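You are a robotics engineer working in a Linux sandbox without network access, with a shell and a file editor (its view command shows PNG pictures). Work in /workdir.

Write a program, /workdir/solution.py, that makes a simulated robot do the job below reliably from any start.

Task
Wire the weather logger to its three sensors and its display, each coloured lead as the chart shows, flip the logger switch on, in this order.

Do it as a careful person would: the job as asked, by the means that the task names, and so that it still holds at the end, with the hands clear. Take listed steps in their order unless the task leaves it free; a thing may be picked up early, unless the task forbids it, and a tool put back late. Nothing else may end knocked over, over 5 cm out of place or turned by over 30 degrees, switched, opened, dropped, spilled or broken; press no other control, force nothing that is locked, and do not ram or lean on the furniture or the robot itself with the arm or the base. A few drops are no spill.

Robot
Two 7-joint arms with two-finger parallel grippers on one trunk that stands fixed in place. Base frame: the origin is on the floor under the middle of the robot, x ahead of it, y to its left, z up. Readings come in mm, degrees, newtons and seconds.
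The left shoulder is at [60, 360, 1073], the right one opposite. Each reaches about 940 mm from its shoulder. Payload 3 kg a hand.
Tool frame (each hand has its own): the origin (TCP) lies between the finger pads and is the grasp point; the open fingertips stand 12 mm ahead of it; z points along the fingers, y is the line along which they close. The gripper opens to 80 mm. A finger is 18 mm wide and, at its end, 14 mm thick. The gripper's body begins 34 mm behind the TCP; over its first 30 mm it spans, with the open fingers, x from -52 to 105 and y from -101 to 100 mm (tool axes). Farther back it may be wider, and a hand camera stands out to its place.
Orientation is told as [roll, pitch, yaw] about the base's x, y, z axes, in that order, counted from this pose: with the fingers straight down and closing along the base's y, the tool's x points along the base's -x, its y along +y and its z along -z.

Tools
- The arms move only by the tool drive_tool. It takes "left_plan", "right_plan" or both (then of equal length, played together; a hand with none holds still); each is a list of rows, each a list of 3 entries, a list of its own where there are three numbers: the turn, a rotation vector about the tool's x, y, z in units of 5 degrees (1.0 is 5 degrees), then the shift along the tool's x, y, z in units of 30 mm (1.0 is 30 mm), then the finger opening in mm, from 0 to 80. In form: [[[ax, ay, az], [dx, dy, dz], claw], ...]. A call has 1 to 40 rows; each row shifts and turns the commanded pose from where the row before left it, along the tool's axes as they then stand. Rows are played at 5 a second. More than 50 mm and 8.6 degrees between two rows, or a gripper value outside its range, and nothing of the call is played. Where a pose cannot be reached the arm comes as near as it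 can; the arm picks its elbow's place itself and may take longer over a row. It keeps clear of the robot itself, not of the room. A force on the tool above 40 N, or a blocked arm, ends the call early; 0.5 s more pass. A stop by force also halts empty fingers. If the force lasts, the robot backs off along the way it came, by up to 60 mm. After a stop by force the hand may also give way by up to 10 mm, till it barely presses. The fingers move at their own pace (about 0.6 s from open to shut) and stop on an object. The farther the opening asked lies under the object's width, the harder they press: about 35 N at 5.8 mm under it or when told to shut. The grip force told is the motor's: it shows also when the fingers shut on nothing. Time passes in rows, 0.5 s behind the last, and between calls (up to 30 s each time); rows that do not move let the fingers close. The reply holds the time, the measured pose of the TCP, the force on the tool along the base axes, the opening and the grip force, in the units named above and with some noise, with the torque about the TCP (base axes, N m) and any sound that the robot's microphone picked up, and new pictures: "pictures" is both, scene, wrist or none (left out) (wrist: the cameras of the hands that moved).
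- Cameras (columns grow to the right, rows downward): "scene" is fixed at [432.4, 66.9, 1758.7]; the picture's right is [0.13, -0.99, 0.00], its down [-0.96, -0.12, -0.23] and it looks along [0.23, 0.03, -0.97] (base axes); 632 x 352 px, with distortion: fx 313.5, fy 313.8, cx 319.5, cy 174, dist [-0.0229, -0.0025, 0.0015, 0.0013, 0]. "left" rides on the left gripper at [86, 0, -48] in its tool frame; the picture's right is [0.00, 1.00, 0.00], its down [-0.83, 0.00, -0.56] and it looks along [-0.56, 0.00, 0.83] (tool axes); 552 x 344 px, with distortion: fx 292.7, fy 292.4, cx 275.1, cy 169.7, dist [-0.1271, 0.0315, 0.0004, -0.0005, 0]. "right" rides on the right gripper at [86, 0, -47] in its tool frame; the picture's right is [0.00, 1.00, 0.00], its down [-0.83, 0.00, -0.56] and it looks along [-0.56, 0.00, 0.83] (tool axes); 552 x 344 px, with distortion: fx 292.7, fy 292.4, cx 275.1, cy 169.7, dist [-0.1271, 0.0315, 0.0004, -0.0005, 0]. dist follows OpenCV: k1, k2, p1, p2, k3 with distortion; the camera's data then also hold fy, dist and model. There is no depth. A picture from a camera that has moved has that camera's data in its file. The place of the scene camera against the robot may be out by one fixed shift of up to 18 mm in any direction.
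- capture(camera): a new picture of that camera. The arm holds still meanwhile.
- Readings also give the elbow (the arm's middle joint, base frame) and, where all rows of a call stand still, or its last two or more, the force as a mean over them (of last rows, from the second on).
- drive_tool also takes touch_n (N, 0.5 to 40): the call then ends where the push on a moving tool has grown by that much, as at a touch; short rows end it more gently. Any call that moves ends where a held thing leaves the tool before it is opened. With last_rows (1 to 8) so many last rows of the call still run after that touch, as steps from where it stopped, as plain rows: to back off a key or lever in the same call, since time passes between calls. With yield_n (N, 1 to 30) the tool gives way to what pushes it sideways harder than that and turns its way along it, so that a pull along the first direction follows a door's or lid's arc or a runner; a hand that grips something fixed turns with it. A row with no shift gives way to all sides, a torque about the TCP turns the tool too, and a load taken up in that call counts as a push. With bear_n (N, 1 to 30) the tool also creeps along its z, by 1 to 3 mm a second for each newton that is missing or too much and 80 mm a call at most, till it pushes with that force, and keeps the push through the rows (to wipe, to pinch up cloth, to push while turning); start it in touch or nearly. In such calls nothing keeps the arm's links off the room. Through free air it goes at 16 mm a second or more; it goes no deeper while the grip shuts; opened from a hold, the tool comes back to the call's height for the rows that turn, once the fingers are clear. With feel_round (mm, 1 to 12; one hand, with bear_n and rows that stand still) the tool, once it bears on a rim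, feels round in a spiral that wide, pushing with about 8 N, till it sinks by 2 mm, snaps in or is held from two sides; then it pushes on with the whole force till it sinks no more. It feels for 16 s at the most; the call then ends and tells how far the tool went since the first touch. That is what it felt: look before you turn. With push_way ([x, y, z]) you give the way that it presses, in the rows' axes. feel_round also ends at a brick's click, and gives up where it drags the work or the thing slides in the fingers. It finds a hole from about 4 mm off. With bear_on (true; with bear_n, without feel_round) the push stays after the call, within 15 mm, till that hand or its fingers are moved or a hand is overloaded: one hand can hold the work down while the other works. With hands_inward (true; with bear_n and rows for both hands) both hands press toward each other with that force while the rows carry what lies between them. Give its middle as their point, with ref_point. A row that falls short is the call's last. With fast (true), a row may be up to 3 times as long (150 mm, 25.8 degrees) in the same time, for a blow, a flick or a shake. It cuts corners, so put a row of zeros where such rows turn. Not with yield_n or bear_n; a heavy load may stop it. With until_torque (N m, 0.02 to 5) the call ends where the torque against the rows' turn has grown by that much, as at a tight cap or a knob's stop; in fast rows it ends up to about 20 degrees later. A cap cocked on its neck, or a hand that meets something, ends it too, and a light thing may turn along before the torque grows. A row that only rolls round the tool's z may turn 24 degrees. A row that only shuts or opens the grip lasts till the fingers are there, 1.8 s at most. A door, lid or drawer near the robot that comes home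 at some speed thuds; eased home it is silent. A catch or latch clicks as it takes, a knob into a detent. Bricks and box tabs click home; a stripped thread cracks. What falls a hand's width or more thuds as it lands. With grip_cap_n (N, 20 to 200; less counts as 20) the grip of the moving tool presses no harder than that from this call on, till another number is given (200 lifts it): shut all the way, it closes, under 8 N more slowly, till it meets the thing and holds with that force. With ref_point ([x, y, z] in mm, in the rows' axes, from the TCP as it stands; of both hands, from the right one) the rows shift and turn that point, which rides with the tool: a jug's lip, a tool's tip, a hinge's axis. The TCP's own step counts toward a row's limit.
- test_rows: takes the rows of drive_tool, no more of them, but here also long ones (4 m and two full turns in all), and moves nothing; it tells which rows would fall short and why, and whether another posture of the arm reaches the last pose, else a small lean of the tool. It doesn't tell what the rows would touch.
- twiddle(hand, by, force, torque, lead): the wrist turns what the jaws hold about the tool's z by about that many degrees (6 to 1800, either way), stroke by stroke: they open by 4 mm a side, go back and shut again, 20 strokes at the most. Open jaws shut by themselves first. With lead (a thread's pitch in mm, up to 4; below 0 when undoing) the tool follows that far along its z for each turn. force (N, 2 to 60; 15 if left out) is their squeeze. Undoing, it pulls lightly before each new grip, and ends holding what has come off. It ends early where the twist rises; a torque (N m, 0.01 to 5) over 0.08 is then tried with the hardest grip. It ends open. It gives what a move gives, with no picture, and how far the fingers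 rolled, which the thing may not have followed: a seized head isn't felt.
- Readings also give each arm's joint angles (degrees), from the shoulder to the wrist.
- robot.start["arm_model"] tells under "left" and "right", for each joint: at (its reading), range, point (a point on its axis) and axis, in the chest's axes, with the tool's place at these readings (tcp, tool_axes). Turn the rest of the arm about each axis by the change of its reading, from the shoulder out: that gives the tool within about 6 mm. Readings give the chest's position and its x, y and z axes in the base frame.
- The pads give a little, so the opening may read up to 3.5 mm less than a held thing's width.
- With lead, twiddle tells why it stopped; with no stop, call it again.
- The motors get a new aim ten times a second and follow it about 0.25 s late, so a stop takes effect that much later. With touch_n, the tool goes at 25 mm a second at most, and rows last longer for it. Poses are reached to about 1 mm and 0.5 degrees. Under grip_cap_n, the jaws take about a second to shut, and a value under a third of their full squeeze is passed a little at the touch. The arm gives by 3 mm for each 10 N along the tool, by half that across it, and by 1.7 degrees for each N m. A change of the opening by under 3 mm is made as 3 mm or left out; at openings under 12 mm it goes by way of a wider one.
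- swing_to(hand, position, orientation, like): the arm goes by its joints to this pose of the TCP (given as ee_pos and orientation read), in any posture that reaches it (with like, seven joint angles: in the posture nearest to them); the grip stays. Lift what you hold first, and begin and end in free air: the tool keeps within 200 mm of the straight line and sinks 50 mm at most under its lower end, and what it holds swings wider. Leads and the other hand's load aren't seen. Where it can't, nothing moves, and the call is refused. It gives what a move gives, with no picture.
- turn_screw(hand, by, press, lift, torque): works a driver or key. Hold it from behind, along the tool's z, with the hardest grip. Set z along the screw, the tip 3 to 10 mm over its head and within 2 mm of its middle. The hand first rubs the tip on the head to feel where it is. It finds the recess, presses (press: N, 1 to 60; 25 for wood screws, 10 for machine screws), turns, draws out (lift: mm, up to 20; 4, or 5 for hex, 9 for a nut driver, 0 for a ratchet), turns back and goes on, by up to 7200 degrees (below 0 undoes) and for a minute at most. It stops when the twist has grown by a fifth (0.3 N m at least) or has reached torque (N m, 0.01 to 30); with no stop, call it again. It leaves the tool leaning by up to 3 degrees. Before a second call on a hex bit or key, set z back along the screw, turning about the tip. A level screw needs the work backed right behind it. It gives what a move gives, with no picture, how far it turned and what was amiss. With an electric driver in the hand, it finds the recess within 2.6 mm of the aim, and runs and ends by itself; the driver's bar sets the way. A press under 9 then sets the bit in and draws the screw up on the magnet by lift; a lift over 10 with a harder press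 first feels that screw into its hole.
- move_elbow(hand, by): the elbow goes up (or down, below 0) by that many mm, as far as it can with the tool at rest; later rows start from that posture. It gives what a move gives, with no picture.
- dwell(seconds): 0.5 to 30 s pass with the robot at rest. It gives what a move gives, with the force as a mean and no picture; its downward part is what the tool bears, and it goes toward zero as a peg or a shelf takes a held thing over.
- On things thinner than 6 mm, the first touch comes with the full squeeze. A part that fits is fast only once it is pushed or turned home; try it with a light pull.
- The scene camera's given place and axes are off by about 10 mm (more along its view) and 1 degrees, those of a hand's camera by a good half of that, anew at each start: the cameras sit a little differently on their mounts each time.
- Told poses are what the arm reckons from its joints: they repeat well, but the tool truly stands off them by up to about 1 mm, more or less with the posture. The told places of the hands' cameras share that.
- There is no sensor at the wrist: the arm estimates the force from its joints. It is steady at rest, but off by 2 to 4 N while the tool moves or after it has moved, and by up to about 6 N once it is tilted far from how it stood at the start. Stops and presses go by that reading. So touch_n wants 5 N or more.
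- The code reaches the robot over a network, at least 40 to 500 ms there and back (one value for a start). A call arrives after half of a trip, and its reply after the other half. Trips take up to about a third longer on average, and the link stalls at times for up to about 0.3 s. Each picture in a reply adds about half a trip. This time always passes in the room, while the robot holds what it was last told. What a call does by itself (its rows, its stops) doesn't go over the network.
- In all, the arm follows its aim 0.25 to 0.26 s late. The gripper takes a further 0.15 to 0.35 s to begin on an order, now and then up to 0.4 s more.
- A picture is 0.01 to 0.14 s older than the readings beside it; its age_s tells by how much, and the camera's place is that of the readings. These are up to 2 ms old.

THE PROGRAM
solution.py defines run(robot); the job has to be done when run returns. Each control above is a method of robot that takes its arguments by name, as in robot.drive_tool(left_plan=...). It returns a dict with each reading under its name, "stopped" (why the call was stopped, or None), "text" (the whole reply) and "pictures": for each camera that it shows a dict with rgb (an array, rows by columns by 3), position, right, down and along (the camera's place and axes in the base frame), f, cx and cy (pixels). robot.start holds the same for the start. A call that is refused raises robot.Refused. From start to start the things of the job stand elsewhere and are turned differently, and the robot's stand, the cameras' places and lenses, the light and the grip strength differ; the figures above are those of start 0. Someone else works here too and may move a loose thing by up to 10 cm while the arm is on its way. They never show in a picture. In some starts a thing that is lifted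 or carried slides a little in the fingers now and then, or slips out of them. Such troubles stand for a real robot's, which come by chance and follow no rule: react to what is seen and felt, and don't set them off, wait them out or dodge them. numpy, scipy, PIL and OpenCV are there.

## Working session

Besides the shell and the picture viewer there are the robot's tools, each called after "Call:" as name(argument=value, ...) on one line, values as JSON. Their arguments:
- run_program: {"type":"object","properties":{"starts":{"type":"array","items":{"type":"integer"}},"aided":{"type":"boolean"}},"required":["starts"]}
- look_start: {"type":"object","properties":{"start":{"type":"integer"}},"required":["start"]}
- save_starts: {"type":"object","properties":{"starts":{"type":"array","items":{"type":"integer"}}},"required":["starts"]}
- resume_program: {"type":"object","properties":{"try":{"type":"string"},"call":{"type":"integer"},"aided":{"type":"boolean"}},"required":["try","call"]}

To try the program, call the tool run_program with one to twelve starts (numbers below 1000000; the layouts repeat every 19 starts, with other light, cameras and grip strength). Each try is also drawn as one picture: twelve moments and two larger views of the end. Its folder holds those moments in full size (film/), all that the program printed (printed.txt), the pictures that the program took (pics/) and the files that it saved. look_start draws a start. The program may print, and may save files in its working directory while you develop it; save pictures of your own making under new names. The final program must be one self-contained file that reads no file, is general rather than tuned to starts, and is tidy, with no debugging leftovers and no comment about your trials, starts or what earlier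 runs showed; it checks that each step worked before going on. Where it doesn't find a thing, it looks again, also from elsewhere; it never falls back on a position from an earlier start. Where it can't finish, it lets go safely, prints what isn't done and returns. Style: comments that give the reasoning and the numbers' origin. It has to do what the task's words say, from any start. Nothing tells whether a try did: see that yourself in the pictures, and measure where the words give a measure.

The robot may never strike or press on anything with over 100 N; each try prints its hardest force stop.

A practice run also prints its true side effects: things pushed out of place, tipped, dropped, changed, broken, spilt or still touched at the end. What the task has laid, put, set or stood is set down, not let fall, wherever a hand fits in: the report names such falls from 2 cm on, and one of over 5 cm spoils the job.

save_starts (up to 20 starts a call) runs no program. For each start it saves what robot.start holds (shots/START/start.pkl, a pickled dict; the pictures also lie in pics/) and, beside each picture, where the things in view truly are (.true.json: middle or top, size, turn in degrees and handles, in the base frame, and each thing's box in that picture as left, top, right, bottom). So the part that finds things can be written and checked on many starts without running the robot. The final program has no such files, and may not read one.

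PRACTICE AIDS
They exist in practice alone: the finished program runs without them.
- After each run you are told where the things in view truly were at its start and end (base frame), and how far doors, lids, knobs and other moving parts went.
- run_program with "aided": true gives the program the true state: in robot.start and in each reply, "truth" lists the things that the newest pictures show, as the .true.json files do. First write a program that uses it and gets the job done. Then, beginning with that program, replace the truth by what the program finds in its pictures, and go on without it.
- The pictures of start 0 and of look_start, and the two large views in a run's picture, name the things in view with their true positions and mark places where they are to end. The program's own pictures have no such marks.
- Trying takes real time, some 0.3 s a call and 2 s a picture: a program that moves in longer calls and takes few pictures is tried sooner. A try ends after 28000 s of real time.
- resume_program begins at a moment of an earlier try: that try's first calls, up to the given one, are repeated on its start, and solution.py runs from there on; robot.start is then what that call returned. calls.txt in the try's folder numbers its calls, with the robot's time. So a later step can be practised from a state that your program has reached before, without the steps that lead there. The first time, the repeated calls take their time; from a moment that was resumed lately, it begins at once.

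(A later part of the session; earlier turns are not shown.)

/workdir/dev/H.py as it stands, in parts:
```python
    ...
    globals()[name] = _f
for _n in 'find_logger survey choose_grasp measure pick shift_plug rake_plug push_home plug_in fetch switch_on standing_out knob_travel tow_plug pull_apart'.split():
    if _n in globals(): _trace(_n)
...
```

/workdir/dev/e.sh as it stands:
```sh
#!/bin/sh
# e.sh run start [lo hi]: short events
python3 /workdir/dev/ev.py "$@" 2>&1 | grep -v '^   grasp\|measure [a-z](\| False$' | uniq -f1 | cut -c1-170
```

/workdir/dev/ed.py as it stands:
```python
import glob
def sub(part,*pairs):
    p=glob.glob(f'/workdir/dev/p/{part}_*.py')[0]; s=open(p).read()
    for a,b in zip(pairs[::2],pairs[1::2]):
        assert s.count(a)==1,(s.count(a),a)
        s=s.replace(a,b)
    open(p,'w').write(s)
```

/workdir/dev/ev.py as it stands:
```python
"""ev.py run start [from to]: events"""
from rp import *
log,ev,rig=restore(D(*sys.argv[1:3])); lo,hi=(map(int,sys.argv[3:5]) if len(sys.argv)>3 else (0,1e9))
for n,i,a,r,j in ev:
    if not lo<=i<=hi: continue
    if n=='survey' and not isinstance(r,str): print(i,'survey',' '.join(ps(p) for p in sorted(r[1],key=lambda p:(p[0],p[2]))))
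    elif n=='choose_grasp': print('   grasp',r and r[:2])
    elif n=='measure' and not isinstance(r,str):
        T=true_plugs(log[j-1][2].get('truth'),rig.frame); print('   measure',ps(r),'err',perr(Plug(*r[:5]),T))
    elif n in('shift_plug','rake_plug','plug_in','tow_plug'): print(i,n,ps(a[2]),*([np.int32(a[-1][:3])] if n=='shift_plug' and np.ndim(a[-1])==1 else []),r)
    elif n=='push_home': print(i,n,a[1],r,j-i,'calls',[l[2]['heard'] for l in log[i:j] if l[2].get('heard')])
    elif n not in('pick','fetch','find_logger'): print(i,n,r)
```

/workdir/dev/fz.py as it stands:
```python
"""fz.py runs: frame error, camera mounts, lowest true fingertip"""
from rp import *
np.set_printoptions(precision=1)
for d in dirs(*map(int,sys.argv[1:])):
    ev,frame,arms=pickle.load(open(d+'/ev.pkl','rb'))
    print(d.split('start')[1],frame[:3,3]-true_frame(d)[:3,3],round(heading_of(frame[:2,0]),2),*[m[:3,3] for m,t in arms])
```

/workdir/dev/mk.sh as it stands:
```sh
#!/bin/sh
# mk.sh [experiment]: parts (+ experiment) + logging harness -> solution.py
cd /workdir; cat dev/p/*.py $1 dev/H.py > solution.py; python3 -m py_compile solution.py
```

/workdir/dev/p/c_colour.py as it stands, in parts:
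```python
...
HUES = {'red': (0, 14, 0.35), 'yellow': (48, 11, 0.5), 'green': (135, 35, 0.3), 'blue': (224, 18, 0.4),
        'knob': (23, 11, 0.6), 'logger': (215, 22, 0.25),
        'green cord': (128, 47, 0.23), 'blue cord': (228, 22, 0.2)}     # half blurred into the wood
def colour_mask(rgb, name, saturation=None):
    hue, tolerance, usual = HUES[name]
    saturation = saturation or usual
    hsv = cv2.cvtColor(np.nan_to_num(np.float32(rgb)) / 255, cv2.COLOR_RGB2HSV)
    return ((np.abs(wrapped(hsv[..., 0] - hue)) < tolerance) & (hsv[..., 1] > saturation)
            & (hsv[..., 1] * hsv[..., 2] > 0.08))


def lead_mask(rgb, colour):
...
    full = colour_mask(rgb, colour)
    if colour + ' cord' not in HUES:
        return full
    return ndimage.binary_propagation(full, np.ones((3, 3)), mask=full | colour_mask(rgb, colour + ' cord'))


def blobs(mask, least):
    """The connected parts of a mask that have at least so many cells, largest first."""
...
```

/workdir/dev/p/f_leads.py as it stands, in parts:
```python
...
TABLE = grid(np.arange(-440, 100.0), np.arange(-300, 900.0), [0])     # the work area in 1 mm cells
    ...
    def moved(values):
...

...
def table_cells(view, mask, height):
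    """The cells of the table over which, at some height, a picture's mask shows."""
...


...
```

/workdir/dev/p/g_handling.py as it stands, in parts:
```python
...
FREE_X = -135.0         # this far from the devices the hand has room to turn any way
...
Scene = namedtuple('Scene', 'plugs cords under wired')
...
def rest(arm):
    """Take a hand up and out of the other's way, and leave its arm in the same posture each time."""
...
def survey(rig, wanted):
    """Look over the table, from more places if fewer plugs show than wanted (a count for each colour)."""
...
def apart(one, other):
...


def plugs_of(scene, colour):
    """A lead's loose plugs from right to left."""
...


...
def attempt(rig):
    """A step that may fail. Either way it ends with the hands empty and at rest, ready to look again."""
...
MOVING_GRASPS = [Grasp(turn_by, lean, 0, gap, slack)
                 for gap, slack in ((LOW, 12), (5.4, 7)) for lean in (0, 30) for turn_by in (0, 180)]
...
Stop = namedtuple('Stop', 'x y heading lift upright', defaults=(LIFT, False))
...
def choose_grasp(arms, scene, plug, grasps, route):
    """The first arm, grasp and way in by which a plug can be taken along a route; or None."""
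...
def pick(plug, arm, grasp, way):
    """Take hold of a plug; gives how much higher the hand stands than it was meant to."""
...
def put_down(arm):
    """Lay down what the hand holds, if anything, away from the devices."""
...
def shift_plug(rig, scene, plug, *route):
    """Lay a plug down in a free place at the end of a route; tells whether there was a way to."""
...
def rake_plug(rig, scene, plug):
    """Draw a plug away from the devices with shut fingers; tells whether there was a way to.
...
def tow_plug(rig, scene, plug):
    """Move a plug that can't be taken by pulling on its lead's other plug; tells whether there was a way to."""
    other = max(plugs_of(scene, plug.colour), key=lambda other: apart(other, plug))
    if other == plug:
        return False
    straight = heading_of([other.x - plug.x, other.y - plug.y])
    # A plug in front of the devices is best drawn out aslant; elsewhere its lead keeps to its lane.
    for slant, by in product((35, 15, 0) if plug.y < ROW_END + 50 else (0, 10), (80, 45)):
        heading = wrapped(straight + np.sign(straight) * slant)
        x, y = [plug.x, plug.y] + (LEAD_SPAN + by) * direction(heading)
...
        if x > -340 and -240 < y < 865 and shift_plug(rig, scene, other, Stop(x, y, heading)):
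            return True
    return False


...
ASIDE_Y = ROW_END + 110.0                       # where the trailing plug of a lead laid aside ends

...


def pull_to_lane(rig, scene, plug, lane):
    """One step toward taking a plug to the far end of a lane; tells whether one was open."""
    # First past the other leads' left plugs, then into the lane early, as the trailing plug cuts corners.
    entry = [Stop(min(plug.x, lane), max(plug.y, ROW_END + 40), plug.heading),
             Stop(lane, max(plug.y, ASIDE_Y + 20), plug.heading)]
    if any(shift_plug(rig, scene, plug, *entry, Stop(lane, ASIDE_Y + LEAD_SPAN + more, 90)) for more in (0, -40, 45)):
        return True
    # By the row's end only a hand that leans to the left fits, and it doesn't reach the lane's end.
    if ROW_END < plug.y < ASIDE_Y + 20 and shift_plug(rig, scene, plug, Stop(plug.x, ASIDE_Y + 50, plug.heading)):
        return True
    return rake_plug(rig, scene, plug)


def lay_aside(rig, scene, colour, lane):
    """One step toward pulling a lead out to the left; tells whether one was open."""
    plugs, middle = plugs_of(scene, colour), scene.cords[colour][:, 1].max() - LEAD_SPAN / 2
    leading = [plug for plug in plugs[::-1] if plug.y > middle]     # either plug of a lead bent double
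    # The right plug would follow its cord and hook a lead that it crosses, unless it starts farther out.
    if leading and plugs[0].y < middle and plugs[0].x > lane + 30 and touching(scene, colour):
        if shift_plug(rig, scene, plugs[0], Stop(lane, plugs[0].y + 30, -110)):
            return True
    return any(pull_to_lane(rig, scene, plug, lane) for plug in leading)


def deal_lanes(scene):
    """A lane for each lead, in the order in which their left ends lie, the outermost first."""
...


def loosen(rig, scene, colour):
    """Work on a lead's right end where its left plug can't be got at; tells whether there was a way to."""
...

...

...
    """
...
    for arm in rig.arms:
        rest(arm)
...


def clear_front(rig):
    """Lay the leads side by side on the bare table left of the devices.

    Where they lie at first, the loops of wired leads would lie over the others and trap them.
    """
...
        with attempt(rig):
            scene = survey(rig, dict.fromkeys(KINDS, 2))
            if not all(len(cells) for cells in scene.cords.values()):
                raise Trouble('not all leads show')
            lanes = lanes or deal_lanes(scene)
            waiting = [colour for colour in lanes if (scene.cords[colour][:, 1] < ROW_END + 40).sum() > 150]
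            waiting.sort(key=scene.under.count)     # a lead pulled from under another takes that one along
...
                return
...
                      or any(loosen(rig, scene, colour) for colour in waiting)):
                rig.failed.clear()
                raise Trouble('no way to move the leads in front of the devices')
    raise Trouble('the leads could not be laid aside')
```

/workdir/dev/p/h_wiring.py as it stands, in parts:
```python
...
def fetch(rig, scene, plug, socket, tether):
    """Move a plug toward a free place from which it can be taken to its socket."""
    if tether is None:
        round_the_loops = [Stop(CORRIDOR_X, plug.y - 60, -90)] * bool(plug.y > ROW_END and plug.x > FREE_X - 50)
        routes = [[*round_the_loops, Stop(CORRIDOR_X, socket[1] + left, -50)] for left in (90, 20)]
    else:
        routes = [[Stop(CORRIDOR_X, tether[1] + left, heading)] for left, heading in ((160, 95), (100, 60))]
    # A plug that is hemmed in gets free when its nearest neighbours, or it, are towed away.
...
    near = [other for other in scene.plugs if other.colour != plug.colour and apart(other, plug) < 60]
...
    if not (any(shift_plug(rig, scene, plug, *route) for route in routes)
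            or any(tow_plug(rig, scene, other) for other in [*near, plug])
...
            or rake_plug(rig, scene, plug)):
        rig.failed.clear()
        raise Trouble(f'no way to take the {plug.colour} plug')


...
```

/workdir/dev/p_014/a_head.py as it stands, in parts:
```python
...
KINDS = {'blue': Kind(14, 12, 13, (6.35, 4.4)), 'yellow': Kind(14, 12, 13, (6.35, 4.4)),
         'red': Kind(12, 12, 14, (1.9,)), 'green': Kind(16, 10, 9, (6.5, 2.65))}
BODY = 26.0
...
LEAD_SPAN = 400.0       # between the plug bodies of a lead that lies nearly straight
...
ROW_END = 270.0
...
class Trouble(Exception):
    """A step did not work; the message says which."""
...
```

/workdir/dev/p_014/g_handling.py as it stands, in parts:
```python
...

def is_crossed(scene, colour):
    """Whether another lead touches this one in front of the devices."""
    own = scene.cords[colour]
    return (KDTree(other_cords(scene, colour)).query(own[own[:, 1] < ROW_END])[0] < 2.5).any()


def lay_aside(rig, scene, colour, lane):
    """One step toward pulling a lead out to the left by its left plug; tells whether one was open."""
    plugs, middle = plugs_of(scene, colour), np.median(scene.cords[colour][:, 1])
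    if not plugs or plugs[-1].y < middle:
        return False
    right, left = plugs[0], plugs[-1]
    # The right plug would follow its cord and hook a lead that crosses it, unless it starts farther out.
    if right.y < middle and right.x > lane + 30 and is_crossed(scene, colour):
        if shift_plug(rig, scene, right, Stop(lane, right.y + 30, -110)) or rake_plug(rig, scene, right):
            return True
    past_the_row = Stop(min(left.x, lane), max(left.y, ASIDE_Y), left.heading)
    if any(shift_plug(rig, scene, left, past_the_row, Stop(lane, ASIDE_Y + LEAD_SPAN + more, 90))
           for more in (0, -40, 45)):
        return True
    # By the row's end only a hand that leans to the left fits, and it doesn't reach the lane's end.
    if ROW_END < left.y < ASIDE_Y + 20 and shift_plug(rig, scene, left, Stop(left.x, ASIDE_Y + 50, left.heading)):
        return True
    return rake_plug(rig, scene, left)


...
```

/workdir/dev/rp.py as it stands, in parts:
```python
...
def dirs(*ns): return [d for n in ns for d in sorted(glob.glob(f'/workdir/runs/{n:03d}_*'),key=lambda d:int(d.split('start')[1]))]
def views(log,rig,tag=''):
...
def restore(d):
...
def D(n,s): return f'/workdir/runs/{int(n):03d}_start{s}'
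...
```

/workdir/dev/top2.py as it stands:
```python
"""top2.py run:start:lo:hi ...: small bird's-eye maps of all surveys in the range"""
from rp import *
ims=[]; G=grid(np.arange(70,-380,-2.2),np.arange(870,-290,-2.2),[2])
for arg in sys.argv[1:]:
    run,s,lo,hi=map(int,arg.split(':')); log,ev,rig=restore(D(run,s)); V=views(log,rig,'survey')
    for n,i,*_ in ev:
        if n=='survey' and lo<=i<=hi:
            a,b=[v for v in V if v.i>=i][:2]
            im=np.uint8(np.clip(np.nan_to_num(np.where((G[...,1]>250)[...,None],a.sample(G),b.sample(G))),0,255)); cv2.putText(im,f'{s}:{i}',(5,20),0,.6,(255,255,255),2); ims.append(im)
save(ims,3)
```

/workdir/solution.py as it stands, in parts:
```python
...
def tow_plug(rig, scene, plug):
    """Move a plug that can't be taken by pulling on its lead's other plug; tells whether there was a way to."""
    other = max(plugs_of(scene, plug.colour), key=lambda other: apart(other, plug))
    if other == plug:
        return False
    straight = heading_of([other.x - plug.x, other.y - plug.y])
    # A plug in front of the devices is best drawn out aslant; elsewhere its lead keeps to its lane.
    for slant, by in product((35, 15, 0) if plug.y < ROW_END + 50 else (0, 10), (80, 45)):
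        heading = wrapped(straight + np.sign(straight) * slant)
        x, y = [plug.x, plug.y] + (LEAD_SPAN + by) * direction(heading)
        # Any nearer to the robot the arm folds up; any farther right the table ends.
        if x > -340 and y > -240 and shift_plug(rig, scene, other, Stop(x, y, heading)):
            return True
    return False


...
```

View /workdir/dev/a.png

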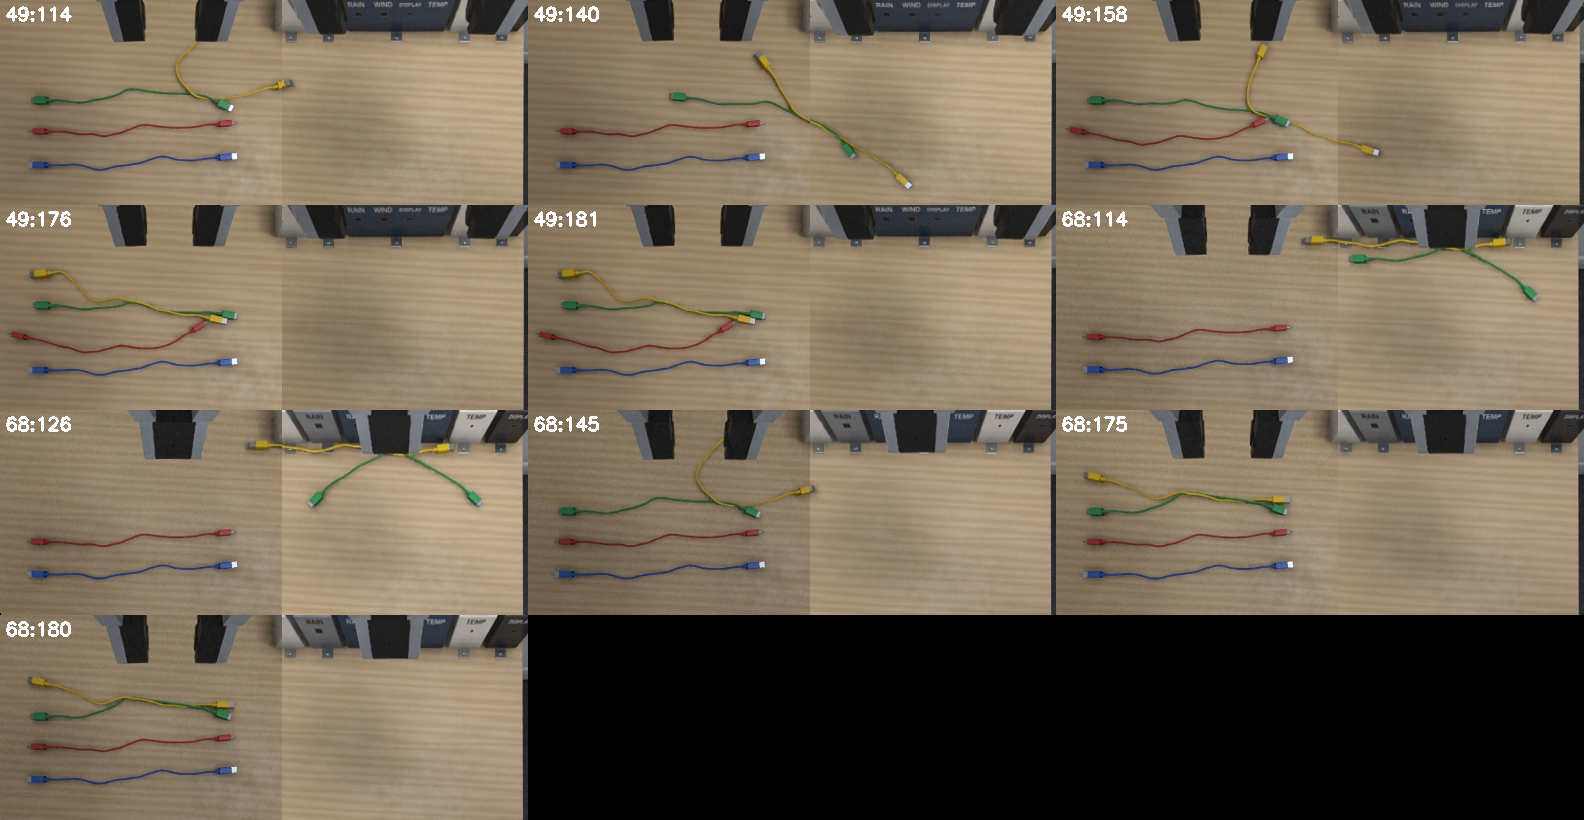

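```bash
cd /workdir/dev && cat > t2.py <<'EOF'
from ed import sub
s=open('p/g_handling.py').read()
a=s.index('def is_crossed('); b=s.index('def pull_to_lane(')
s=s[:a]+'''def touching(scene, colour):
    """The other leads that touch this one."""
    own = KDTree(scene.cords[colour])
    return [other for other, cells in scene.cords.items() if other != colour and (own.query(cells)[0] < 2.5).any()]


'''+s[b:]
a=s.index('def clear_front(')
s=s[:a]+'''def pull_apart(rig, scene, colour, other, lanes):
    """Part a lead that is laid aside from another that it has taken along.

    Leads that are twisted together follow each other. They have to part when the right hand holds
    one back while the left takes the other farther away than the two are long.
    """
    back = Stop(min(lanes[other], FREE_X - 15), ASIDE_Y - LEAD_SPAN - 110, -90)
    if not any(shift_plug(rig, scene, plug, back) for plug in plugs_of(scene, other)):
        raise Trouble(f'no way to take the {other} lead off the {colour} one')
    for arm in rig.arms:
        rest(arm)
    scene = survey(rig, {colour: 2, other: 2})
    if other in touching(scene, colour) and plugs_of(scene, colour) and plugs_of(scene, other):
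        held = plugs_of(scene, other)[0]
        choice = choose_grasp([rig.right], scene, held, MOVING_GRASPS, [])
        if not choice:
            raise Trouble(f'no way to hold the {other} lead back')
        pick(held, *choice)
        pull_to_lane(rig, scene, plugs_of(scene, colour)[-1], lanes[colour])
        put_down(rig.right)


def clear_front(rig):
    """Lay the leads side by side on the bare table left of the devices.

    Where they lie at first, the loops of wired leads would lie over the others and trap them.
    """
    lanes, partings = {}, 0
    for _ in range(25):
        with attempt(rig):
            scene = survey(rig, dict.fromkeys(KINDS, 2))
            if not all(len(cells) for cells in scene.cords.values()):
                raise Trouble('not all leads show')
            lanes = lanes or deal_lanes(scene)
            waiting = [colour for colour in lanes if (scene.cords[colour][:, 1] < ROW_END + 40).sum() > 150]
            waiting.sort(key=scene.under.count)     # a lead pulled from under another takes that one along
            caught = [(colour, other) for colour in lanes if colour not in waiting for other in touching(scene, colour)]
            if caught and partings < 3:             # leads that touch after that just lie close
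                partings += 1
                pull_apart(rig, scene, *caught[0], lanes)
            elif not waiting:
                return
            elif not (any(lay_aside(rig, scene, colour, lanes[colour]) for colour in waiting)
                      or any(loosen(rig, scene, colour) for colour in waiting)):
                rig.failed.clear()
                raise Trouble('no way to move the leads in front of the devices')
    raise Trouble('the leads could not be laid aside')


'''
open('p/g_handling.py','w').write(s)
sub('g',"and is_crossed(scene, colour):","and touching(scene, colour):",
"""        # Any nearer to the robot the arm folds up; any farther right the table ends.
        if x > -340 and y > -240 and shift_plug""","""        # Nearer to the robot the arm folds up; to the right the table ends, to the left the view.
        if x > -340 and -240 < y < 865 and shift_plug""")
sub('h',"""    # A plug that is hemmed in gets free when its nearest neighbours, or it, are towed away.
    near = [other for other in scene.plugs if other.colour != plug.colour and apart(other, plug) < 60]
    if not (any(shift_plug(rig, scene, plug, *route) for route in routes)
            or any(tow_plug(rig, scene, other) for other in [*near, plug]) or rake_plug(rig, scene, plug)):
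""","""    # A plug that is hemmed in gets free when its nearest neighbours, or it, are towed away.
    # Failing that, the lead's other plug may go first.
    near = [other for other in scene.plugs if other.colour != plug.colour and apart(other, plug) < 60]
    twins = [other for other in plugs_of(scene, plug.colour) if other != plug]
    if not (any(shift_plug(rig, scene, plug, *route) for route in routes)
            or any(tow_plug(rig, scene, other) for other in [*near, plug])
            or any(shift_plug(rig, scene, twin, *route) for twin, route in product(twins, routes))
            or rake_plug(rig, scene, plug)):
""")
h=open('H.py').read().replace('is_crossed','pull_apart'); open('H.py','w').write(h)
EOF
python3 t2.py && cat > t1.py <<'EOF'
from rp import *
from multiprocessing import Pool
def one(d):
    log,ev,rig=restore(d); V=[v for v in views(log,rig,'survey') if 'clear_front' in v.st]; out=[]
    for n,i,a,r,j in ev:
        W=[v for v in V if i<=v.i<j]
        if n=='survey' and W:
            C={c:np.any([table_cells(v,lead_mask(v.rgb,c),2) for v in W],0) for c in KINDS}
            sc=Scene([],{c:TABLE[m] for c,m in C.items()},[],[])
            out+=[(i,c[0]+o[0]) for c in KINDS if (sc.cords[c][:,1]<310).sum()<=150 for o in touching(sc,c)]
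    return d[-11:],out
with Pool(4) as P:
    for r in P.map(one,dirs(15)+[D(13,s) for s in (40,42,48,53)]): print(*r)
EOF
time python3 t1.py
```

```text
015_start76 []
015_start78 [(198, 'yg'), (198, 'gy')]
015_start82 [(140, 'yg'), (140, 'gy')]
015_start87 [(145, 'gy'), (170, 'yg'), (170, 'gy')]
015_start88 [(84, 'yr'), (84, 'yg'), (104, 'yr'), (104, 'yg'), (104, 'ry'), (124, 'yr'), (124, 'ry')]
015_start94 []
013_start40 []
013_start42 []
013_start48 []
013_start53 []
real	0m19.438s
user	0m29.422s
sys	0m5.343s
```

```bash
cd /workdir/dev && python3 top2.py 15:78:70:200 15:82:90:141 15:88:60:150
```

```text
(no output)
```

View /workdir/dev/a.png

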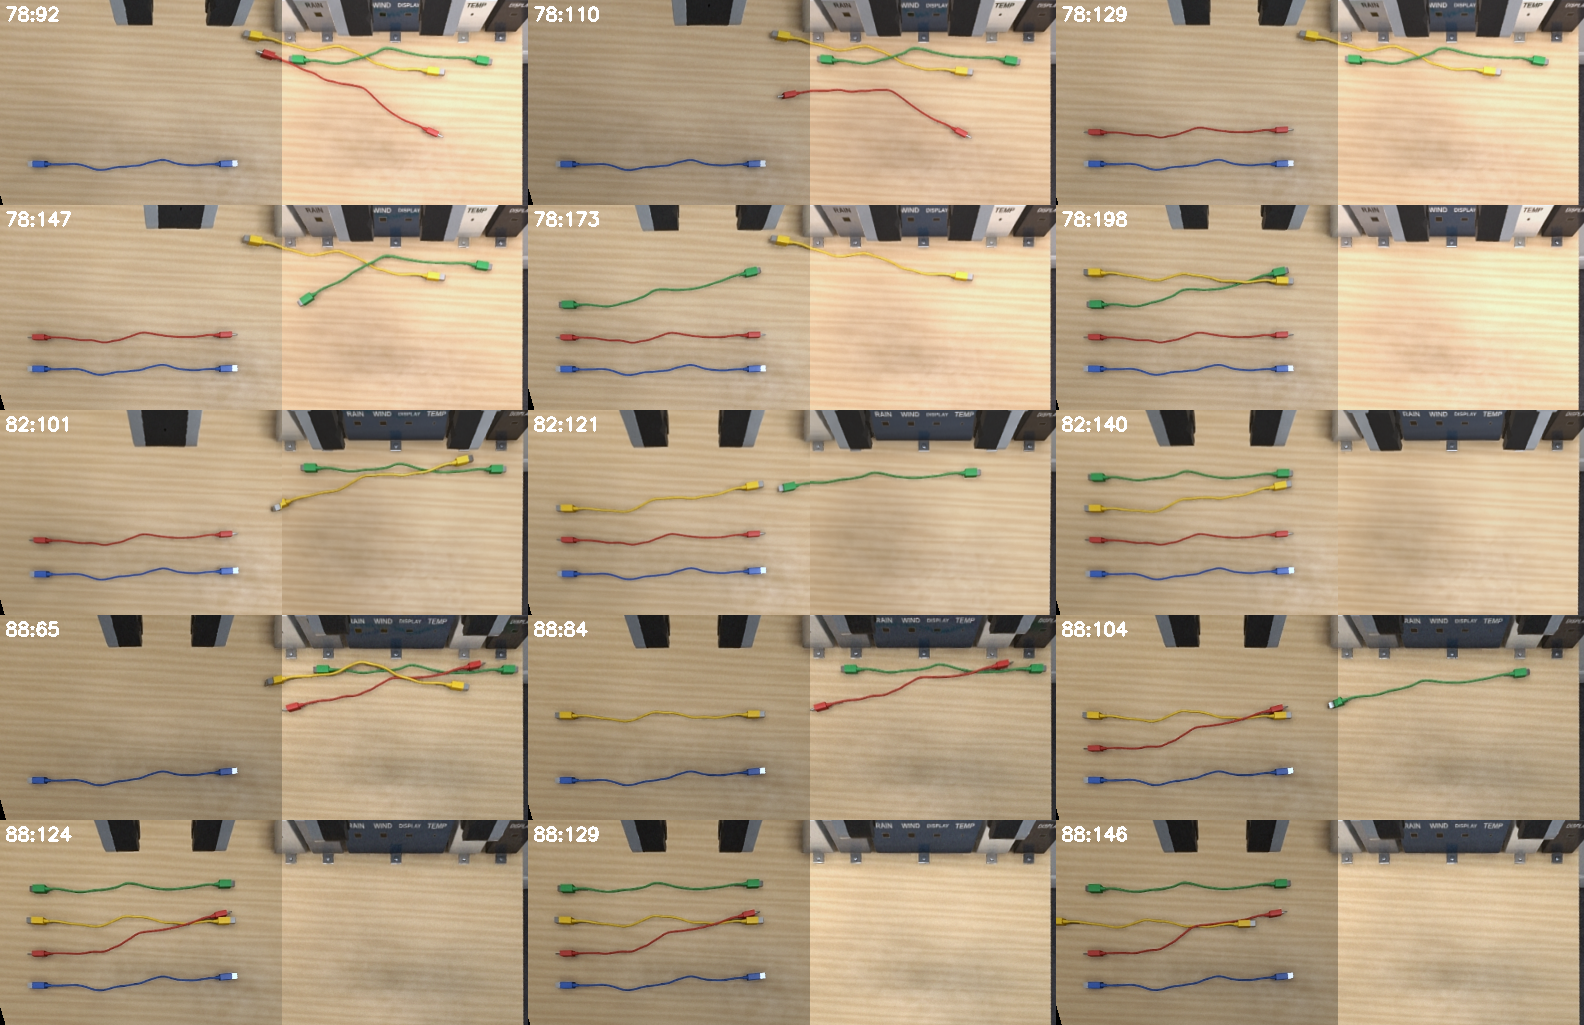

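```bash
cd /workdir/dev && cat > t2.py <<'EOF'
from ed import sub
s=open('p/g_handling.py').read()
a=s.index('def pull_apart(')
s=s[:a]+'''def straighten(rig, scene, colour, lane):
    """Put a trailing plug that has cut the corner into its lane; tells whether it was moved."""
    end = Stop(lane, scene.cords[colour][:, 1].max() - BODY / 2 - LEAD_SPAN, -90)
    return any(abs(plug.x - lane) > 25 and plug.y < end.y + LEAD_SPAN / 2 and shift_plug(rig, scene, plug, end)
               for plug in plugs_of(scene, colour))


def pull_apart(rig, scene, colour, other, lanes):
    """Part a lead in its lane from another that it has taken along; tells whether there was a way to.

    Leads that are twisted together follow each other. They have to part when the right hand holds
    one back while the left takes the other farther away than the two are long.
    """
    back = Stop(min(lanes[other], FREE_X - 15), ASIDE_Y - LEAD_SPAN - 110, -90)
    if not any(shift_plug(rig, scene, plug, back) for plug in plugs_of(scene, other)):
        return False
    for arm in rig.arms:
        rest(arm)
    scene = survey(rig, {colour: 2, other: 2})
    pulled, held = plugs_of(scene, colour), plugs_of(scene, other)
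    if pulled and held and other in touching(scene, colour):
        choice = choose_grasp([rig.right], scene, held[0], MOVING_GRASPS, [])
        if choice:
            pick(held[0], *choice)
            pull_to_lane(rig, scene, pulled[-1], lanes[colour])
            put_down(rig.right)
    return True


def tidy_lanes(rig, scene, laid, lanes):
    """One step toward having each lead that is laid aside alone in its lane; tells whether one was taken."""
    return (any(straighten(rig, scene, colour, lanes[colour]) for colour in laid)
            or any(pull_apart(rig, scene, colour, other, lanes) for colour in laid for other in touching(scene, colour)))


def clear_front(rig):
    """Lay the leads side by side on the bare table left of the devices.

    Where they lie at first, the loops of wired leads would lie over the others and trap them.
    """
    lanes = {}
    for step in range(32):
        with attempt(rig):
            scene = survey(rig, dict.fromkeys(KINDS, 2))
            if not all(len(cells) for cells in scene.cords.values()):
                raise Trouble('not all leads show')
            lanes = lanes or deal_lanes(scene)
            in_front = [colour for colour in lanes if (scene.cords[colour][:, 1] < ROW_END + 40).sum() > 150]
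            laid = [colour for colour in lanes
                    if colour not in in_front and scene.cords[colour][:, 1].max() > ROW_END + LEAD_SPAN]
            # A lead pulled from under another would take that one along, so it goes later.
            waiting = sorted((colour for colour in lanes if colour not in laid), key=scene.under.count)
            if step < 20 and tidy_lanes(rig, scene, laid, lanes):       # the last steps are kept for the front
                continue
            if any(lay_aside(rig, scene, colour, lanes[colour]) for colour in waiting):
                continue
            if not in_front:
                return
            if not any(loosen(rig, scene, colour) for colour in in_front):
                rig.failed.clear()
                raise Trouble('no way to move the leads in front of the devices')
    raise Trouble('the leads could not be laid aside')


'''
open('p/g_handling.py','w').write(s)
sub('c','''    """A lead with its thin cord. Pale patches count only where they join the full colour."""
    full = colour_mask(rgb, colour)
    if colour + ' cord' not in HUES:
        return full
    return ndimage.binary_propagation(full, np.ones((3, 3)), mask=full | colour_mask(rgb, colour + ' cord'))
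''','''    """A lead with its thin cord. Pale patches count only where they join the full colour."""
    mask = colour_mask(rgb, colour)
    if colour + ' cord' in HUES:
        mask = ndimage.binary_propagation(mask, np.ones((3, 3)), mask=mask | colour_mask(rgb, colour + ' cord'))
    return mask & np.any(blobs(mask, 30), 0)        # where red and green cross, specks of yellow show
''')
EOF
python3 t2.py && python3 t1.py | grep -v '\[\]'; cd .. && sh dev/mk.sh
```

```text
015_start78 [(198, 'yg'), (198, 'gy')]
015_start87 [(145, 'gy'), (170, 'yg'), (170, 'gy')]
015_start88 [(104, 'yr'), (104, 'ry'), (124, 'yr'), (124, 'ry')]
```

Call:
run_program(starts=[106,107,97,91], aided=true)

```text
start 106: the program ran to its end; ended at 1152 s after 535 calls; force stops 0; side effects: none; picture: runs/016_start106/film.png
truly, at the start (base frame, mm): blue lead middle [450.0, 0.0, 733.0]; blue plug middle [437.0, 203.0, 736.0], turned 4.0 degrees; blue plug middle [463.0, -203.0, 736.0], turned -176.0 degrees; red lead middle [515.0, -4.0, 733.0]; red plug middle [493.0, 198.0, 736.0], turned 6.0 degrees; red plug middle [537.0, -207.0, 736.0], turned -174.0 degrees; yellow lead middle [633.0, 130.0, 736.0]; yellow plug middle [640.0, 334.0, 736.0], turned 0.0 degrees; yellow plug middle [635.0, -73.0, 736.0], turned -175.0 degrees; green lead middle [613.0, 33.0, 734.0]; green plug middle [601.0, 232.0, 735.0], turned 1.0 degrees; green plug middle [605.0, -167.0, 735.0], turned 171.0 degrees; logger switch middle [677.0, -10.0, 815.0], slid to 0.0 (shut 0.0, open 22.0)
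truly, at the end (base frame, mm): blue lead middle [532.0, 146.0, 752.0]; blue plug middle [638.0, 182.0, 775.0], turned -90.0 degrees; blue plug middle [638.0, 107.0, 775.0], turned -90.0 degrees; red lead middle [534.0, -77.0, 752.0]; red plug middle [639.0, -43.0, 775.0], turned -90.0 degrees; red plug middle [639.0, -118.0, 775.0], turned -90.0 degrees; yellow lead middle [541.0, 160.0, 757.0]; yellow plug middle [638.0, 264.0, 775.0], turned -90.0 degrees; yellow plug middle [638.0, 57.0, 775.0], turned -90.0 degrees; green lead middle [543.0, -103.0, 758.0]; green plug middle [636.0, 7.0, 775.0], turned -91.0 degrees; green plug middle [636.0, -200.0, 775.0], turned -90.0 degrees; logger switch middle [677.0, -32.0, 815.0], slid to 22.0 (shut 0.0, open 22.0)
truly, parts that move: logger switch slides from 0 (shut) to 22 (open) mm: 0 at the start, 0 to 22 on the way, 22 at the end
Done: all eight plugs are home and the logger is on.

start 107: the program ran to its end; ended at 1095 s after 514 calls; force stops 0; side effects: none; picture: runs/016_start107/film.png
truly, at the start (base frame, mm): blue lead middle [442.0, 8.0, 733.0]; blue plug middle [425.0, 211.0, 736.0], turned 5.0 degrees; blue plug middle [460.0, -195.0, 736.0], turned -175.0 degrees; red lead middle [567.0, 60.0, 733.0]; red plug middle [517.0, 257.0, 736.0], turned 16.0 degrees; red plug middle [610.0, -139.0, 736.0], turned -166.0 degrees; yellow lead middle [591.0, 96.0, 736.0]; yellow plug middle [576.0, 296.0, 736.0], turned 11.0 degrees; yellow plug middle [565.0, -102.0, 736.0], turned 171.0 degrees; green lead middle [602.0, -11.0, 733.0]; green plug middle [600.0, 191.0, 735.0], turned 0.0 degrees; green plug middle [602.0, -212.0, 735.0], turned -180.0 degrees; logger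 switch middle [677.0, -10.0, 815.0], slid to 0.0 (shut 0.0, open 22.0)
truly, at the end (base frame, mm): blue lead middle [532.0, 146.0, 753.0]; blue plug middle [638.0, 182.0, 775.0], turned -90.0 degrees; blue plug middle [638.0, 107.0, 775.0], turned -90.0 degrees; red lead middle [534.0, -77.0, 752.0]; red plug middle [639.0, -43.0, 775.0], turned -90.0 degrees; red plug middle [639.0, -118.0, 775.0], turned -90.0 degrees; yellow lead middle [542.0, 155.0, 758.0]; yellow plug middle [638.0, 264.0, 775.0], turned -90.0 degrees; yellow plug middle [638.0, 57.0, 775.0], turned -90.0 degrees; green lead middle [542.0, -103.0, 757.0]; green plug middle [636.0, 7.0, 775.0], turned -90.0 degrees; green plug middle [636.0, -200.0, 774.0], turned -90.0 degrees; logger switch middle [677.0, -32.0, 815.0], slid to 22.0 (shut 0.0, open 22.0)
truly, parts that move: logger switch slides from 0 (shut) to 22 (open) mm: 0 at the start, 0 to 22 on the way, 22 at the end
Done: all eight plugs are home and the logger is on.

start 97: the program ran to its end; ended at 1836 s after 961 calls; force stops 0; side effects: none; picture: runs/016_start97/film.png
truly, at the start (base frame, mm): blue lead middle [446.0, 10.0, 733.0]; blue plug middle [479.0, 211.0, 736.0], turned -9.0 degrees; blue plug middle [413.0, -191.0, 736.0], turned 171.0 degrees; red lead middle [550.0, 119.0, 733.0]; red plug middle [598.0, 318.0, 736.0], turned -18.0 degrees; red plug middle [504.0, -79.0, 736.0], turned 167.0 degrees; yellow lead middle [601.0, 147.0, 733.0]; yellow plug middle [639.0, 346.0, 736.0], turned -10.0 degrees; yellow plug middle [561.0, -51.0, 736.0], turned 173.0 degrees; green lead middle [595.0, 43.0, 734.0]; green plug middle [587.0, 242.0, 735.0], turned -4.0 degrees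; green plug middle [585.0, -157.0, 735.0], turned 171.0 degrees; logger switch middle [677.0, -10.0, 815.0], slid to 0.0 (shut 0.0, open 22.0)
truly, at the end (base frame, mm): blue lead middle [532.0, 146.0, 752.0]; blue plug middle [638.0, 182.0, 775.0], turned -90.0 degrees; blue plug middle [638.0, 107.0, 775.0], turned -90.0 degrees; red lead middle [534.0, -77.0, 752.0]; red plug middle [639.0, -43.0, 775.0], turned -90.0 degrees; red plug middle [639.0, -118.0, 775.0], turned -90.0 degrees; yellow lead middle [542.0, 157.0, 757.0]; yellow plug middle [638.0, 264.0, 775.0], turned -90.0 degrees; yellow plug middle [638.0, 57.0, 775.0], turned -90.0 degrees; green lead middle [542.0, -104.0, 756.0]; green plug middle [635.0, 7.0, 774.0], turned -90.0 degrees; green plug middle [636.0, -200.0, 775.0], turned -90.0 degrees; logger switch middle [677.0, -32.0, 815.0], slid to 22.0 (shut 0.0, open 22.0)
truly, parts that move: logger switch slides from 0 (shut) to 22 (open) mm: 0 at the start, 0 to 22 on the way, 22 at the end
Setback: the yellow plug did not go into its socket
Setback: no loose green plug shows
Setback: no loose green plug shows
Setback: no loose green plug shows
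Setback: no loose green plug shows
Setback: no loose green plug shows
Setback: no loose green plug shows
Done: all eight plugs are home and the logger is on.

start 91: the program ran to its end; ended at 1480 s after 748 calls; force stops 1, the hardest at 40 N; side effects: none; picture: runs/016_start91/film.png
truly, at the start (base frame, mm): blue lead middle [450.0, 40.0, 733.0]; blue plug middle [478.0, 242.0, 736.0], turned -8.0 degrees; blue plug middle [423.0, -161.0, 736.0], turned 172.0 degrees; red lead middle [526.0, 92.0, 733.0]; red plug middle [547.0, 295.0, 736.0], turned -6.0 degrees; red plug middle [505.0, -111.0, 736.0], turned 174.0 degrees; yellow lead middle [623.0, 158.0, 734.0]; yellow plug middle [634.0, 361.0, 736.0], turned -5.0 degrees; yellow plug middle [614.0, -45.0, 736.0], turned 177.0 degrees; green lead middle [601.0, 73.0, 733.0]; green plug middle [604.0, 274.0, 735.0], turned -1.0 degrees; green plug middle [596.0, -129.0, 735.0], turned 179.0 degrees; logger switch middle [677.0, -10.0, 815.0], slid to 0.0 (shut 0.0, open 22.0)
truly, at the end (base frame, mm): blue lead middle [531.0, 146.0, 754.0]; blue plug middle [638.0, 182.0, 775.0], turned -90.0 degrees; blue plug middle [638.0, 107.0, 775.0], turned -90.0 degrees; red lead middle [533.0, -77.0, 753.0]; red plug middle [639.0, -43.0, 775.0], turned -91.0 degrees; red plug middle [639.0, -118.0, 775.0], turned -90.0 degrees; yellow lead middle [393.0, 331.0, 733.0]; yellow plug middle [484.0, 510.0, 736.0], turned -29.0 degrees; yellow plug middle [380.0, 142.0, 736.0], turned -156.0 degrees; green lead middle [479.0, 567.0, 733.0]; green plug middle [543.0, 384.0, 735.0], turned -147.0 degrees; logger switch middle [677.0, -10.0, 815.0], slid to 0.0 (shut 0.0, open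 22.0)
truly, parts that move: logger switch slides from 0 (shut) to 22 (open) mm: 0 at the start, 0 to 0 on the way, 0 at the end
Setback: the red plug did not go into its socket
Setback: the red plug is not where it was
Setback: the red plug is not where it was
Setback: the red plug is not where it was
Setback: the red plug is not where it was
Setback: the red plug is not where it was
Setback: the red plug is not where it was
Setback: the red plug is not where it was
Setback: the red plug is not where it was
Setback: no room for the fingers at the yellow plug
Setback: no room for the fingers at the yellow plug
Not done: the yellow lead could not be wired. 4 of 8 plugs are home, and the logger is not on.
```

```bash
cd /workdir; sh dev/e.sh 016 91 150 750 | grep -v 'standing_out' | sed 's/EXC the//; s/plug is not where it was/NWIW/; s/b(-2[0-9]*,[37][0-9]*,-*[0-9]*) //g' | cut -c1-110 | head -84
```

```text
152 survey g(-113,380,-82) g(-153,780,89) r(-203,378,-86) r(-221,779,89) y(-77,377,-88) y(-82,779,91)
157 survey g(-112,379,-83) g(-153,780,90) r(-202,377,-86) r(-220,779,89) y(-76,377,-88) y(-82,779,91)
166 shift_plug r(-202,377,-86) [-270  -57  -50] True
179 survey g(-112,380,-83) g(-154,780,90) r(-268,-65,-60) r(-266,329,81) y(-76,377,-89) y(-82,779,90)
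184 plug_in r(-268,-65,-60)  red plug did not go into its socket
199 push_home red  red plug did not go into its socket 36 calls []
242 survey g(-113,380,-83) g(-153,780,90) r(-106,-156,-3) r(-276,149,88) y(-76,378,-89) y(-82,779,91)
247 plug_in r(-106,-156,-3)  red NWIW
249 measure  red NWIW
252 survey g(-113,380,-83) g(-153,780,90) r(-106,-157,-3) r(-276,149,87) y(-76,378,-89) y(-82,779,90)
257 plug_in r(-106,-157,-3)  red NWIW
259 measure  red NWIW
262 survey g(-112,380,-83) g(-153,780,89) r(-106,-157,-3) r(-276,149,88) y(-76,378,-89) y(-82,779,90)
267 shift_plug r(-106,-157,-3) [-270  -57  -50]  red NWIW
269 measure  red NWIW
272 survey g(-112,380,-83) g(-153,780,90) r(-106,-156,-2) r(-276,149,88) y(-76,377,-89) y(-82,779,91)
277 shift_plug r(-106,-156,-2) [-270  -57  -50]  red NWIW
279 measure  red NWIW
282 survey g(-113,380,-83) g(-153,780,89) r(-106,-156,-3) r(-276,149,87) y(-76,378,-88) y(-82,778,91)
287 shift_plug r(-106,-156,-3) [-270  -57  -50]  red NWIW
289 measure  red NWIW
292 survey g(-113,380,-83) g(-154,780,91) r(-105,-156,-3) r(-276,149,88) y(-76,378,-89) y(-82,779,91)
297 shift_plug r(-105,-156,-3) [-270  -57  -50]  red NWIW
299 measure  red NWIW
302 survey g(-112,380,-82) g(-153,780,89) r(-106,-157,-3) r(-276,149,88) y(-76,378,-89) y(-82,779,91)
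307 shift_plug r(-106,-157,-3) [-270  -57  -50]  red NWIW
309 measure  red NWIW
312 survey g(-113,380,-83) g(-153,780,90) r(-106,-157,-3) r(-275,149,88) y(-76,378,-88) y(-82,779,91)
317 shift_plug r(-106,-157,-3) [-270  -57  -50]  red NWIW
319 measure  red NWIW
322 survey g(-112,380,-83) g(-153,780,89) r(-106,-157,-3) r(-276,149,88) y(-76,378,-88) y(-82,779,91)
327 tow_plug r(-106,-157,-3) True
327 shift_plug r(-276,149,88) [-339  262  119] True
340 survey g(-113,380,-83) g(-154,780,90) r(-144,-97,-55) r(-341,262,120) y(-77,378,-88) y(-82,779,90)
345 plug_in r(-144,-97,-55) True
360 push_home red None 26 calls ['snap']
391 survey g(-112,380,-83) g(-153,780,90) r(-290,110,123) y(-76,378,-88) y(-82,779,91)
396 plug_in r(-290,110,123) True
411 push_home red None 26 calls ['snap']
443 survey g(-113,380,-83) g(-154,780,90) y(-76,377,-88) y(-82,779,90)
448 plug_in True
464 push_home blue None 7 calls ['snap']
477 survey g(-113,379,-83) g(-153,779,90) y(-76,377,-87) y(-82,778,91)
482 plug_in True
497 push_home blue None 4 calls ['snap']
507 survey g(-112,379,-83) g(-153,780,90) y(-76,377,-88) y(-82,778,91)
512 shift_plug y(-76,377,-88) [-270  114  -50] True
526 survey g(-107,352,-57) g(-162,733,78) y(-270,109,-68) y(-168,476,62)
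531 plug_in y(-270,109,-68) EXC no room for the fingers at the yellow plug
541 survey g(-107,352,-57) g(-163,732,78) y(-270,109,-68) y(-168,475,62)
546 plug_in y(-270,109,-68) EXC no room for the fingers at the yellow plug
556 survey g(-107,352,-57) g(-162,733,78) y(-270,109,-68) y(-168,476,62)
561 shift_plug y(-270,109,-68) [-270  114  -50] True
576 survey g(-107,352,-57) g(-162,732,79) y(-271,110,-68) y(-168,476,62)
581 shift_plug y(-271,110,-68) [-270  114  -50] True
593 survey g(-107,353,-57) g(-163,732,78) y(-270,110,-68) y(-168,476,62)
598 shift_plug y(-270,110,-68) [-270  114  -50] True
610 survey g(-108,352,-57) g(-162,732,78) y(-269,109,-69) y(-168,476,62)
615 shift_plug y(-269,109,-69) [-270  114  -50] True
628 survey g(-107,352,-57) g(-162,732,78) y(-270,110,-68) y(-168,475,62)
633 shift_plug y(-270,110,-68) [-270  114  -50] True
645 survey g(-107,352,-57) g(-162,732,78) y(-270,110,-68) y(-168,475,62)
650 shift_plug y(-270,110,-68) [-270  114  -50] True
662 survey g(-107,353,-57) g(-162,732,78) y(-270,110,-68) y(-167,476,62)
667 shift_plug y(-270,110,-68) [-270  114  -50] True
680 survey g(-107,352,-57) g(-163,732,78) y(-270,110,-68) y(-168,475,62)
685 shift_plug y(-270,110,-68) [-270  114  -50] True
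697 survey g(-108,352,-57) g(-163,733,78) y(-270,109,-68) y(-168,476,62)
702 shift_plug y(-270,109,-68) [-270  114  -50] True
714 survey g(-107,353,-57) g(-162,733,78) y(-270,109,-68) y(-168,476,62)
719 shift_plug y(-270,109,-68) [-270  114  -50] True
732 survey g(-107,352,-57) g(-163,732,78) y(-270,110,-67) y(-168,476,61)
737 shift_plug y(-270,110,-67) [-270  114  -50] True
```

```bash
cd /workdir && cat dev/calls.py dev/ins.py | head -30; python3 dev/calls.py 016 91 531 540 j | cut -c1-230; echo; python3 dev/calls.py 016 91 186 236 | cut -c1-150 | awk 'NR<=8 || /push_home\/move/' | head -32; grep -n -i "force" runs/016_start91/calls.txt | head -3; python3 dev/fz.py 16
```

```text
"""calls.py run start from to"""
from rp import *
log,ev,rig=restore(D(*sys.argv[1:3])); lo,hi=map(int,sys.argv[3:5])
np.set_printoptions(precision=1)
for i,(n,kw,r,st) in enumerate(log):
    if 'left_ee_pos' in r: rig.reply=r
    if not lo<=i<=hi: continue
    st='/'.join([s for s in st.split('/') if s not in('drive','move','picture')][-2:])
    if n=='drive_tool':
        for a in rig.arms:
            if a.side+'_plan' in kw: print(i,st,a.side[0],a.pose,'F',a.force,'o',a.opening,r['stopped'] or '',r.get('heard') or '',*([np.int32(r[a.side+'_joint angles'])] if len(sys.argv)>5 else []))
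    elif n=='test_rows': print(i,st,r['text'][:150])
    else: print(i,st,n)
"""ins.py run [starts]: every probe: aim offsets, depth, force, true nose offset"""
from rp import *
np.set_printoptions(precision=1)
for d in ([D(sys.argv[1],s) for s in sys.argv[2:]] or dirs(int(sys.argv[1]))):
    log,ev,rig=restore(d); tf=true_frame(d)
    for n,i,a,r,j in [e for e in ev if e[0]=='push_home']:
        arm=getattr(rig,a[0]); c=a[1]; mouth=np.array(a[2]); sy=min(PORTS_Y+DEVICES_Y,key=lambda y:abs(y-mouth[1])); print(d[-7:],i,c,mouth[:3],r)
        for k in range(i,j):
            kw,rp_=log[k][1:3]
            if log[k][0]!='drive_tool' or 'settle' in log[k][3] or kw.get('touch_n') in (None,15): continue
            rig.reply=rp_; T=[t for t in true_plugs(rp_.get('truth'),tf) if t.colour==c and abs(t.y-sy)<20]
            s=''
            if T: t=T[0]; s=f'true tip x {t.x+13+KINDS[c].nose:.1f} y {t.y-sy:.1f} z {t.z-45:.1f} h {t.heading:.0f} p {t.pitch:.0f}'
            print('    ',kw['touch_n'],(arm.pose-mouth)[:3],'F',arm.force,s,'stop' if rp_['stopped'] else '',rp_.get('heard') or '')
531 way_in/reaches every row is in reach
532 pick/travel l [-274.7  116.4   96.6   -0.2  -68.6] F [ 1.   0.7 -1.3] o 25.9   [ 30   4   3 159  -1  15 -34]
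533 measure/look capture
534 plug_in/pick l [-271.5  119.1   41.9   32.1  -68.5] F [ 1.3 -1.   0.5] o 25.9   [-34  45  51 164   9 -32 -74]
535 plug_in/pick l [-272.   118.6   36.2   32.1  -68. ] F [ 0.7 -0.4  0.4] o 25.9   [-30  43  46 164   1 -32 -67]
536 wire_lead/attempt l [-279.1  134.3  150.3   32.   -68.2] F [ 0.2 -0.2 -1.5] o 25.9   [-78  22  87 173 -26 -11 -35]
537 attempt/rest l [-278.9  134.5  152.2   32.   -68.2] F [ 0.1 -0.2 -1. ] o 25.9   [-80  22  89 173 -27 -11 -35]
538 attempt/rest l [-175.1  134.9  172.    32.   -68.2] F [-0.7  0.5  0.2] o 25.9   [-70  30  79 157 -26   2 -38]
539 attempt/rest l [-177.4  142.8  224.8   32.   -68.2] F [ 0.8 -0.1 -0.8] o 25.9   [-89  34  98 157 -27  12 -35]
540 rest/swing swing_to

186 measure/look capture
187 plug_in/pick r [-270.   -50.2   42.5   32.   -60.1] F [-0.6 -0.6  0.2] o 24.0  
188 plug_in/pick r [-270.1  -50.5   16.4   32.1  -60.6] F [-1.2 -0.6 -0.5] o 24.0  
189 pick/settle r [-270.5  -49.1   16.4   32.1  -60.1] F [-1.   0.2 -1.1] o 24.0  
190 pick/settle r [-271.   -50.3   17.4   32.1  -60.1] F [-1.1  0.4 -1.1] o 24.0  
191 pick/settle r [-271.1  -50.2   17.5   32.1  -60.1] F [-1.1  0.2 -1.2] o 24.0  
192 pick/settle r [-270.2  -49.8   16.2   32.1  -60.1] F [-1.1  0.5 -0.8] o 24.0  
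193 pick/grip r [-270.2  -49.9   16.2   32.1  -60.1] F [-1.3  0.5 -0.7] o 10.9  
91 [-1.1 -0.8 -0.3] -0.08 [ 90.1  -0.2 -44.7] [ 92.3  -5.6 -52. ]
97 [-0.3 -0.7  0.1] -0.0 [ 82.2  -2.  -46.3] [ 82.1   3.9 -39.7]
106 [-0.5  0.2 -0.3] 0.04 [ 77.5  -2.9 -35.7] [ 82.1   5.  -44.9]
107 [ 0.1 -0.5  0. ] 0.09 [ 79.2  -2.8 -41.7] [ 81.7  -3.3 -53.1]
```

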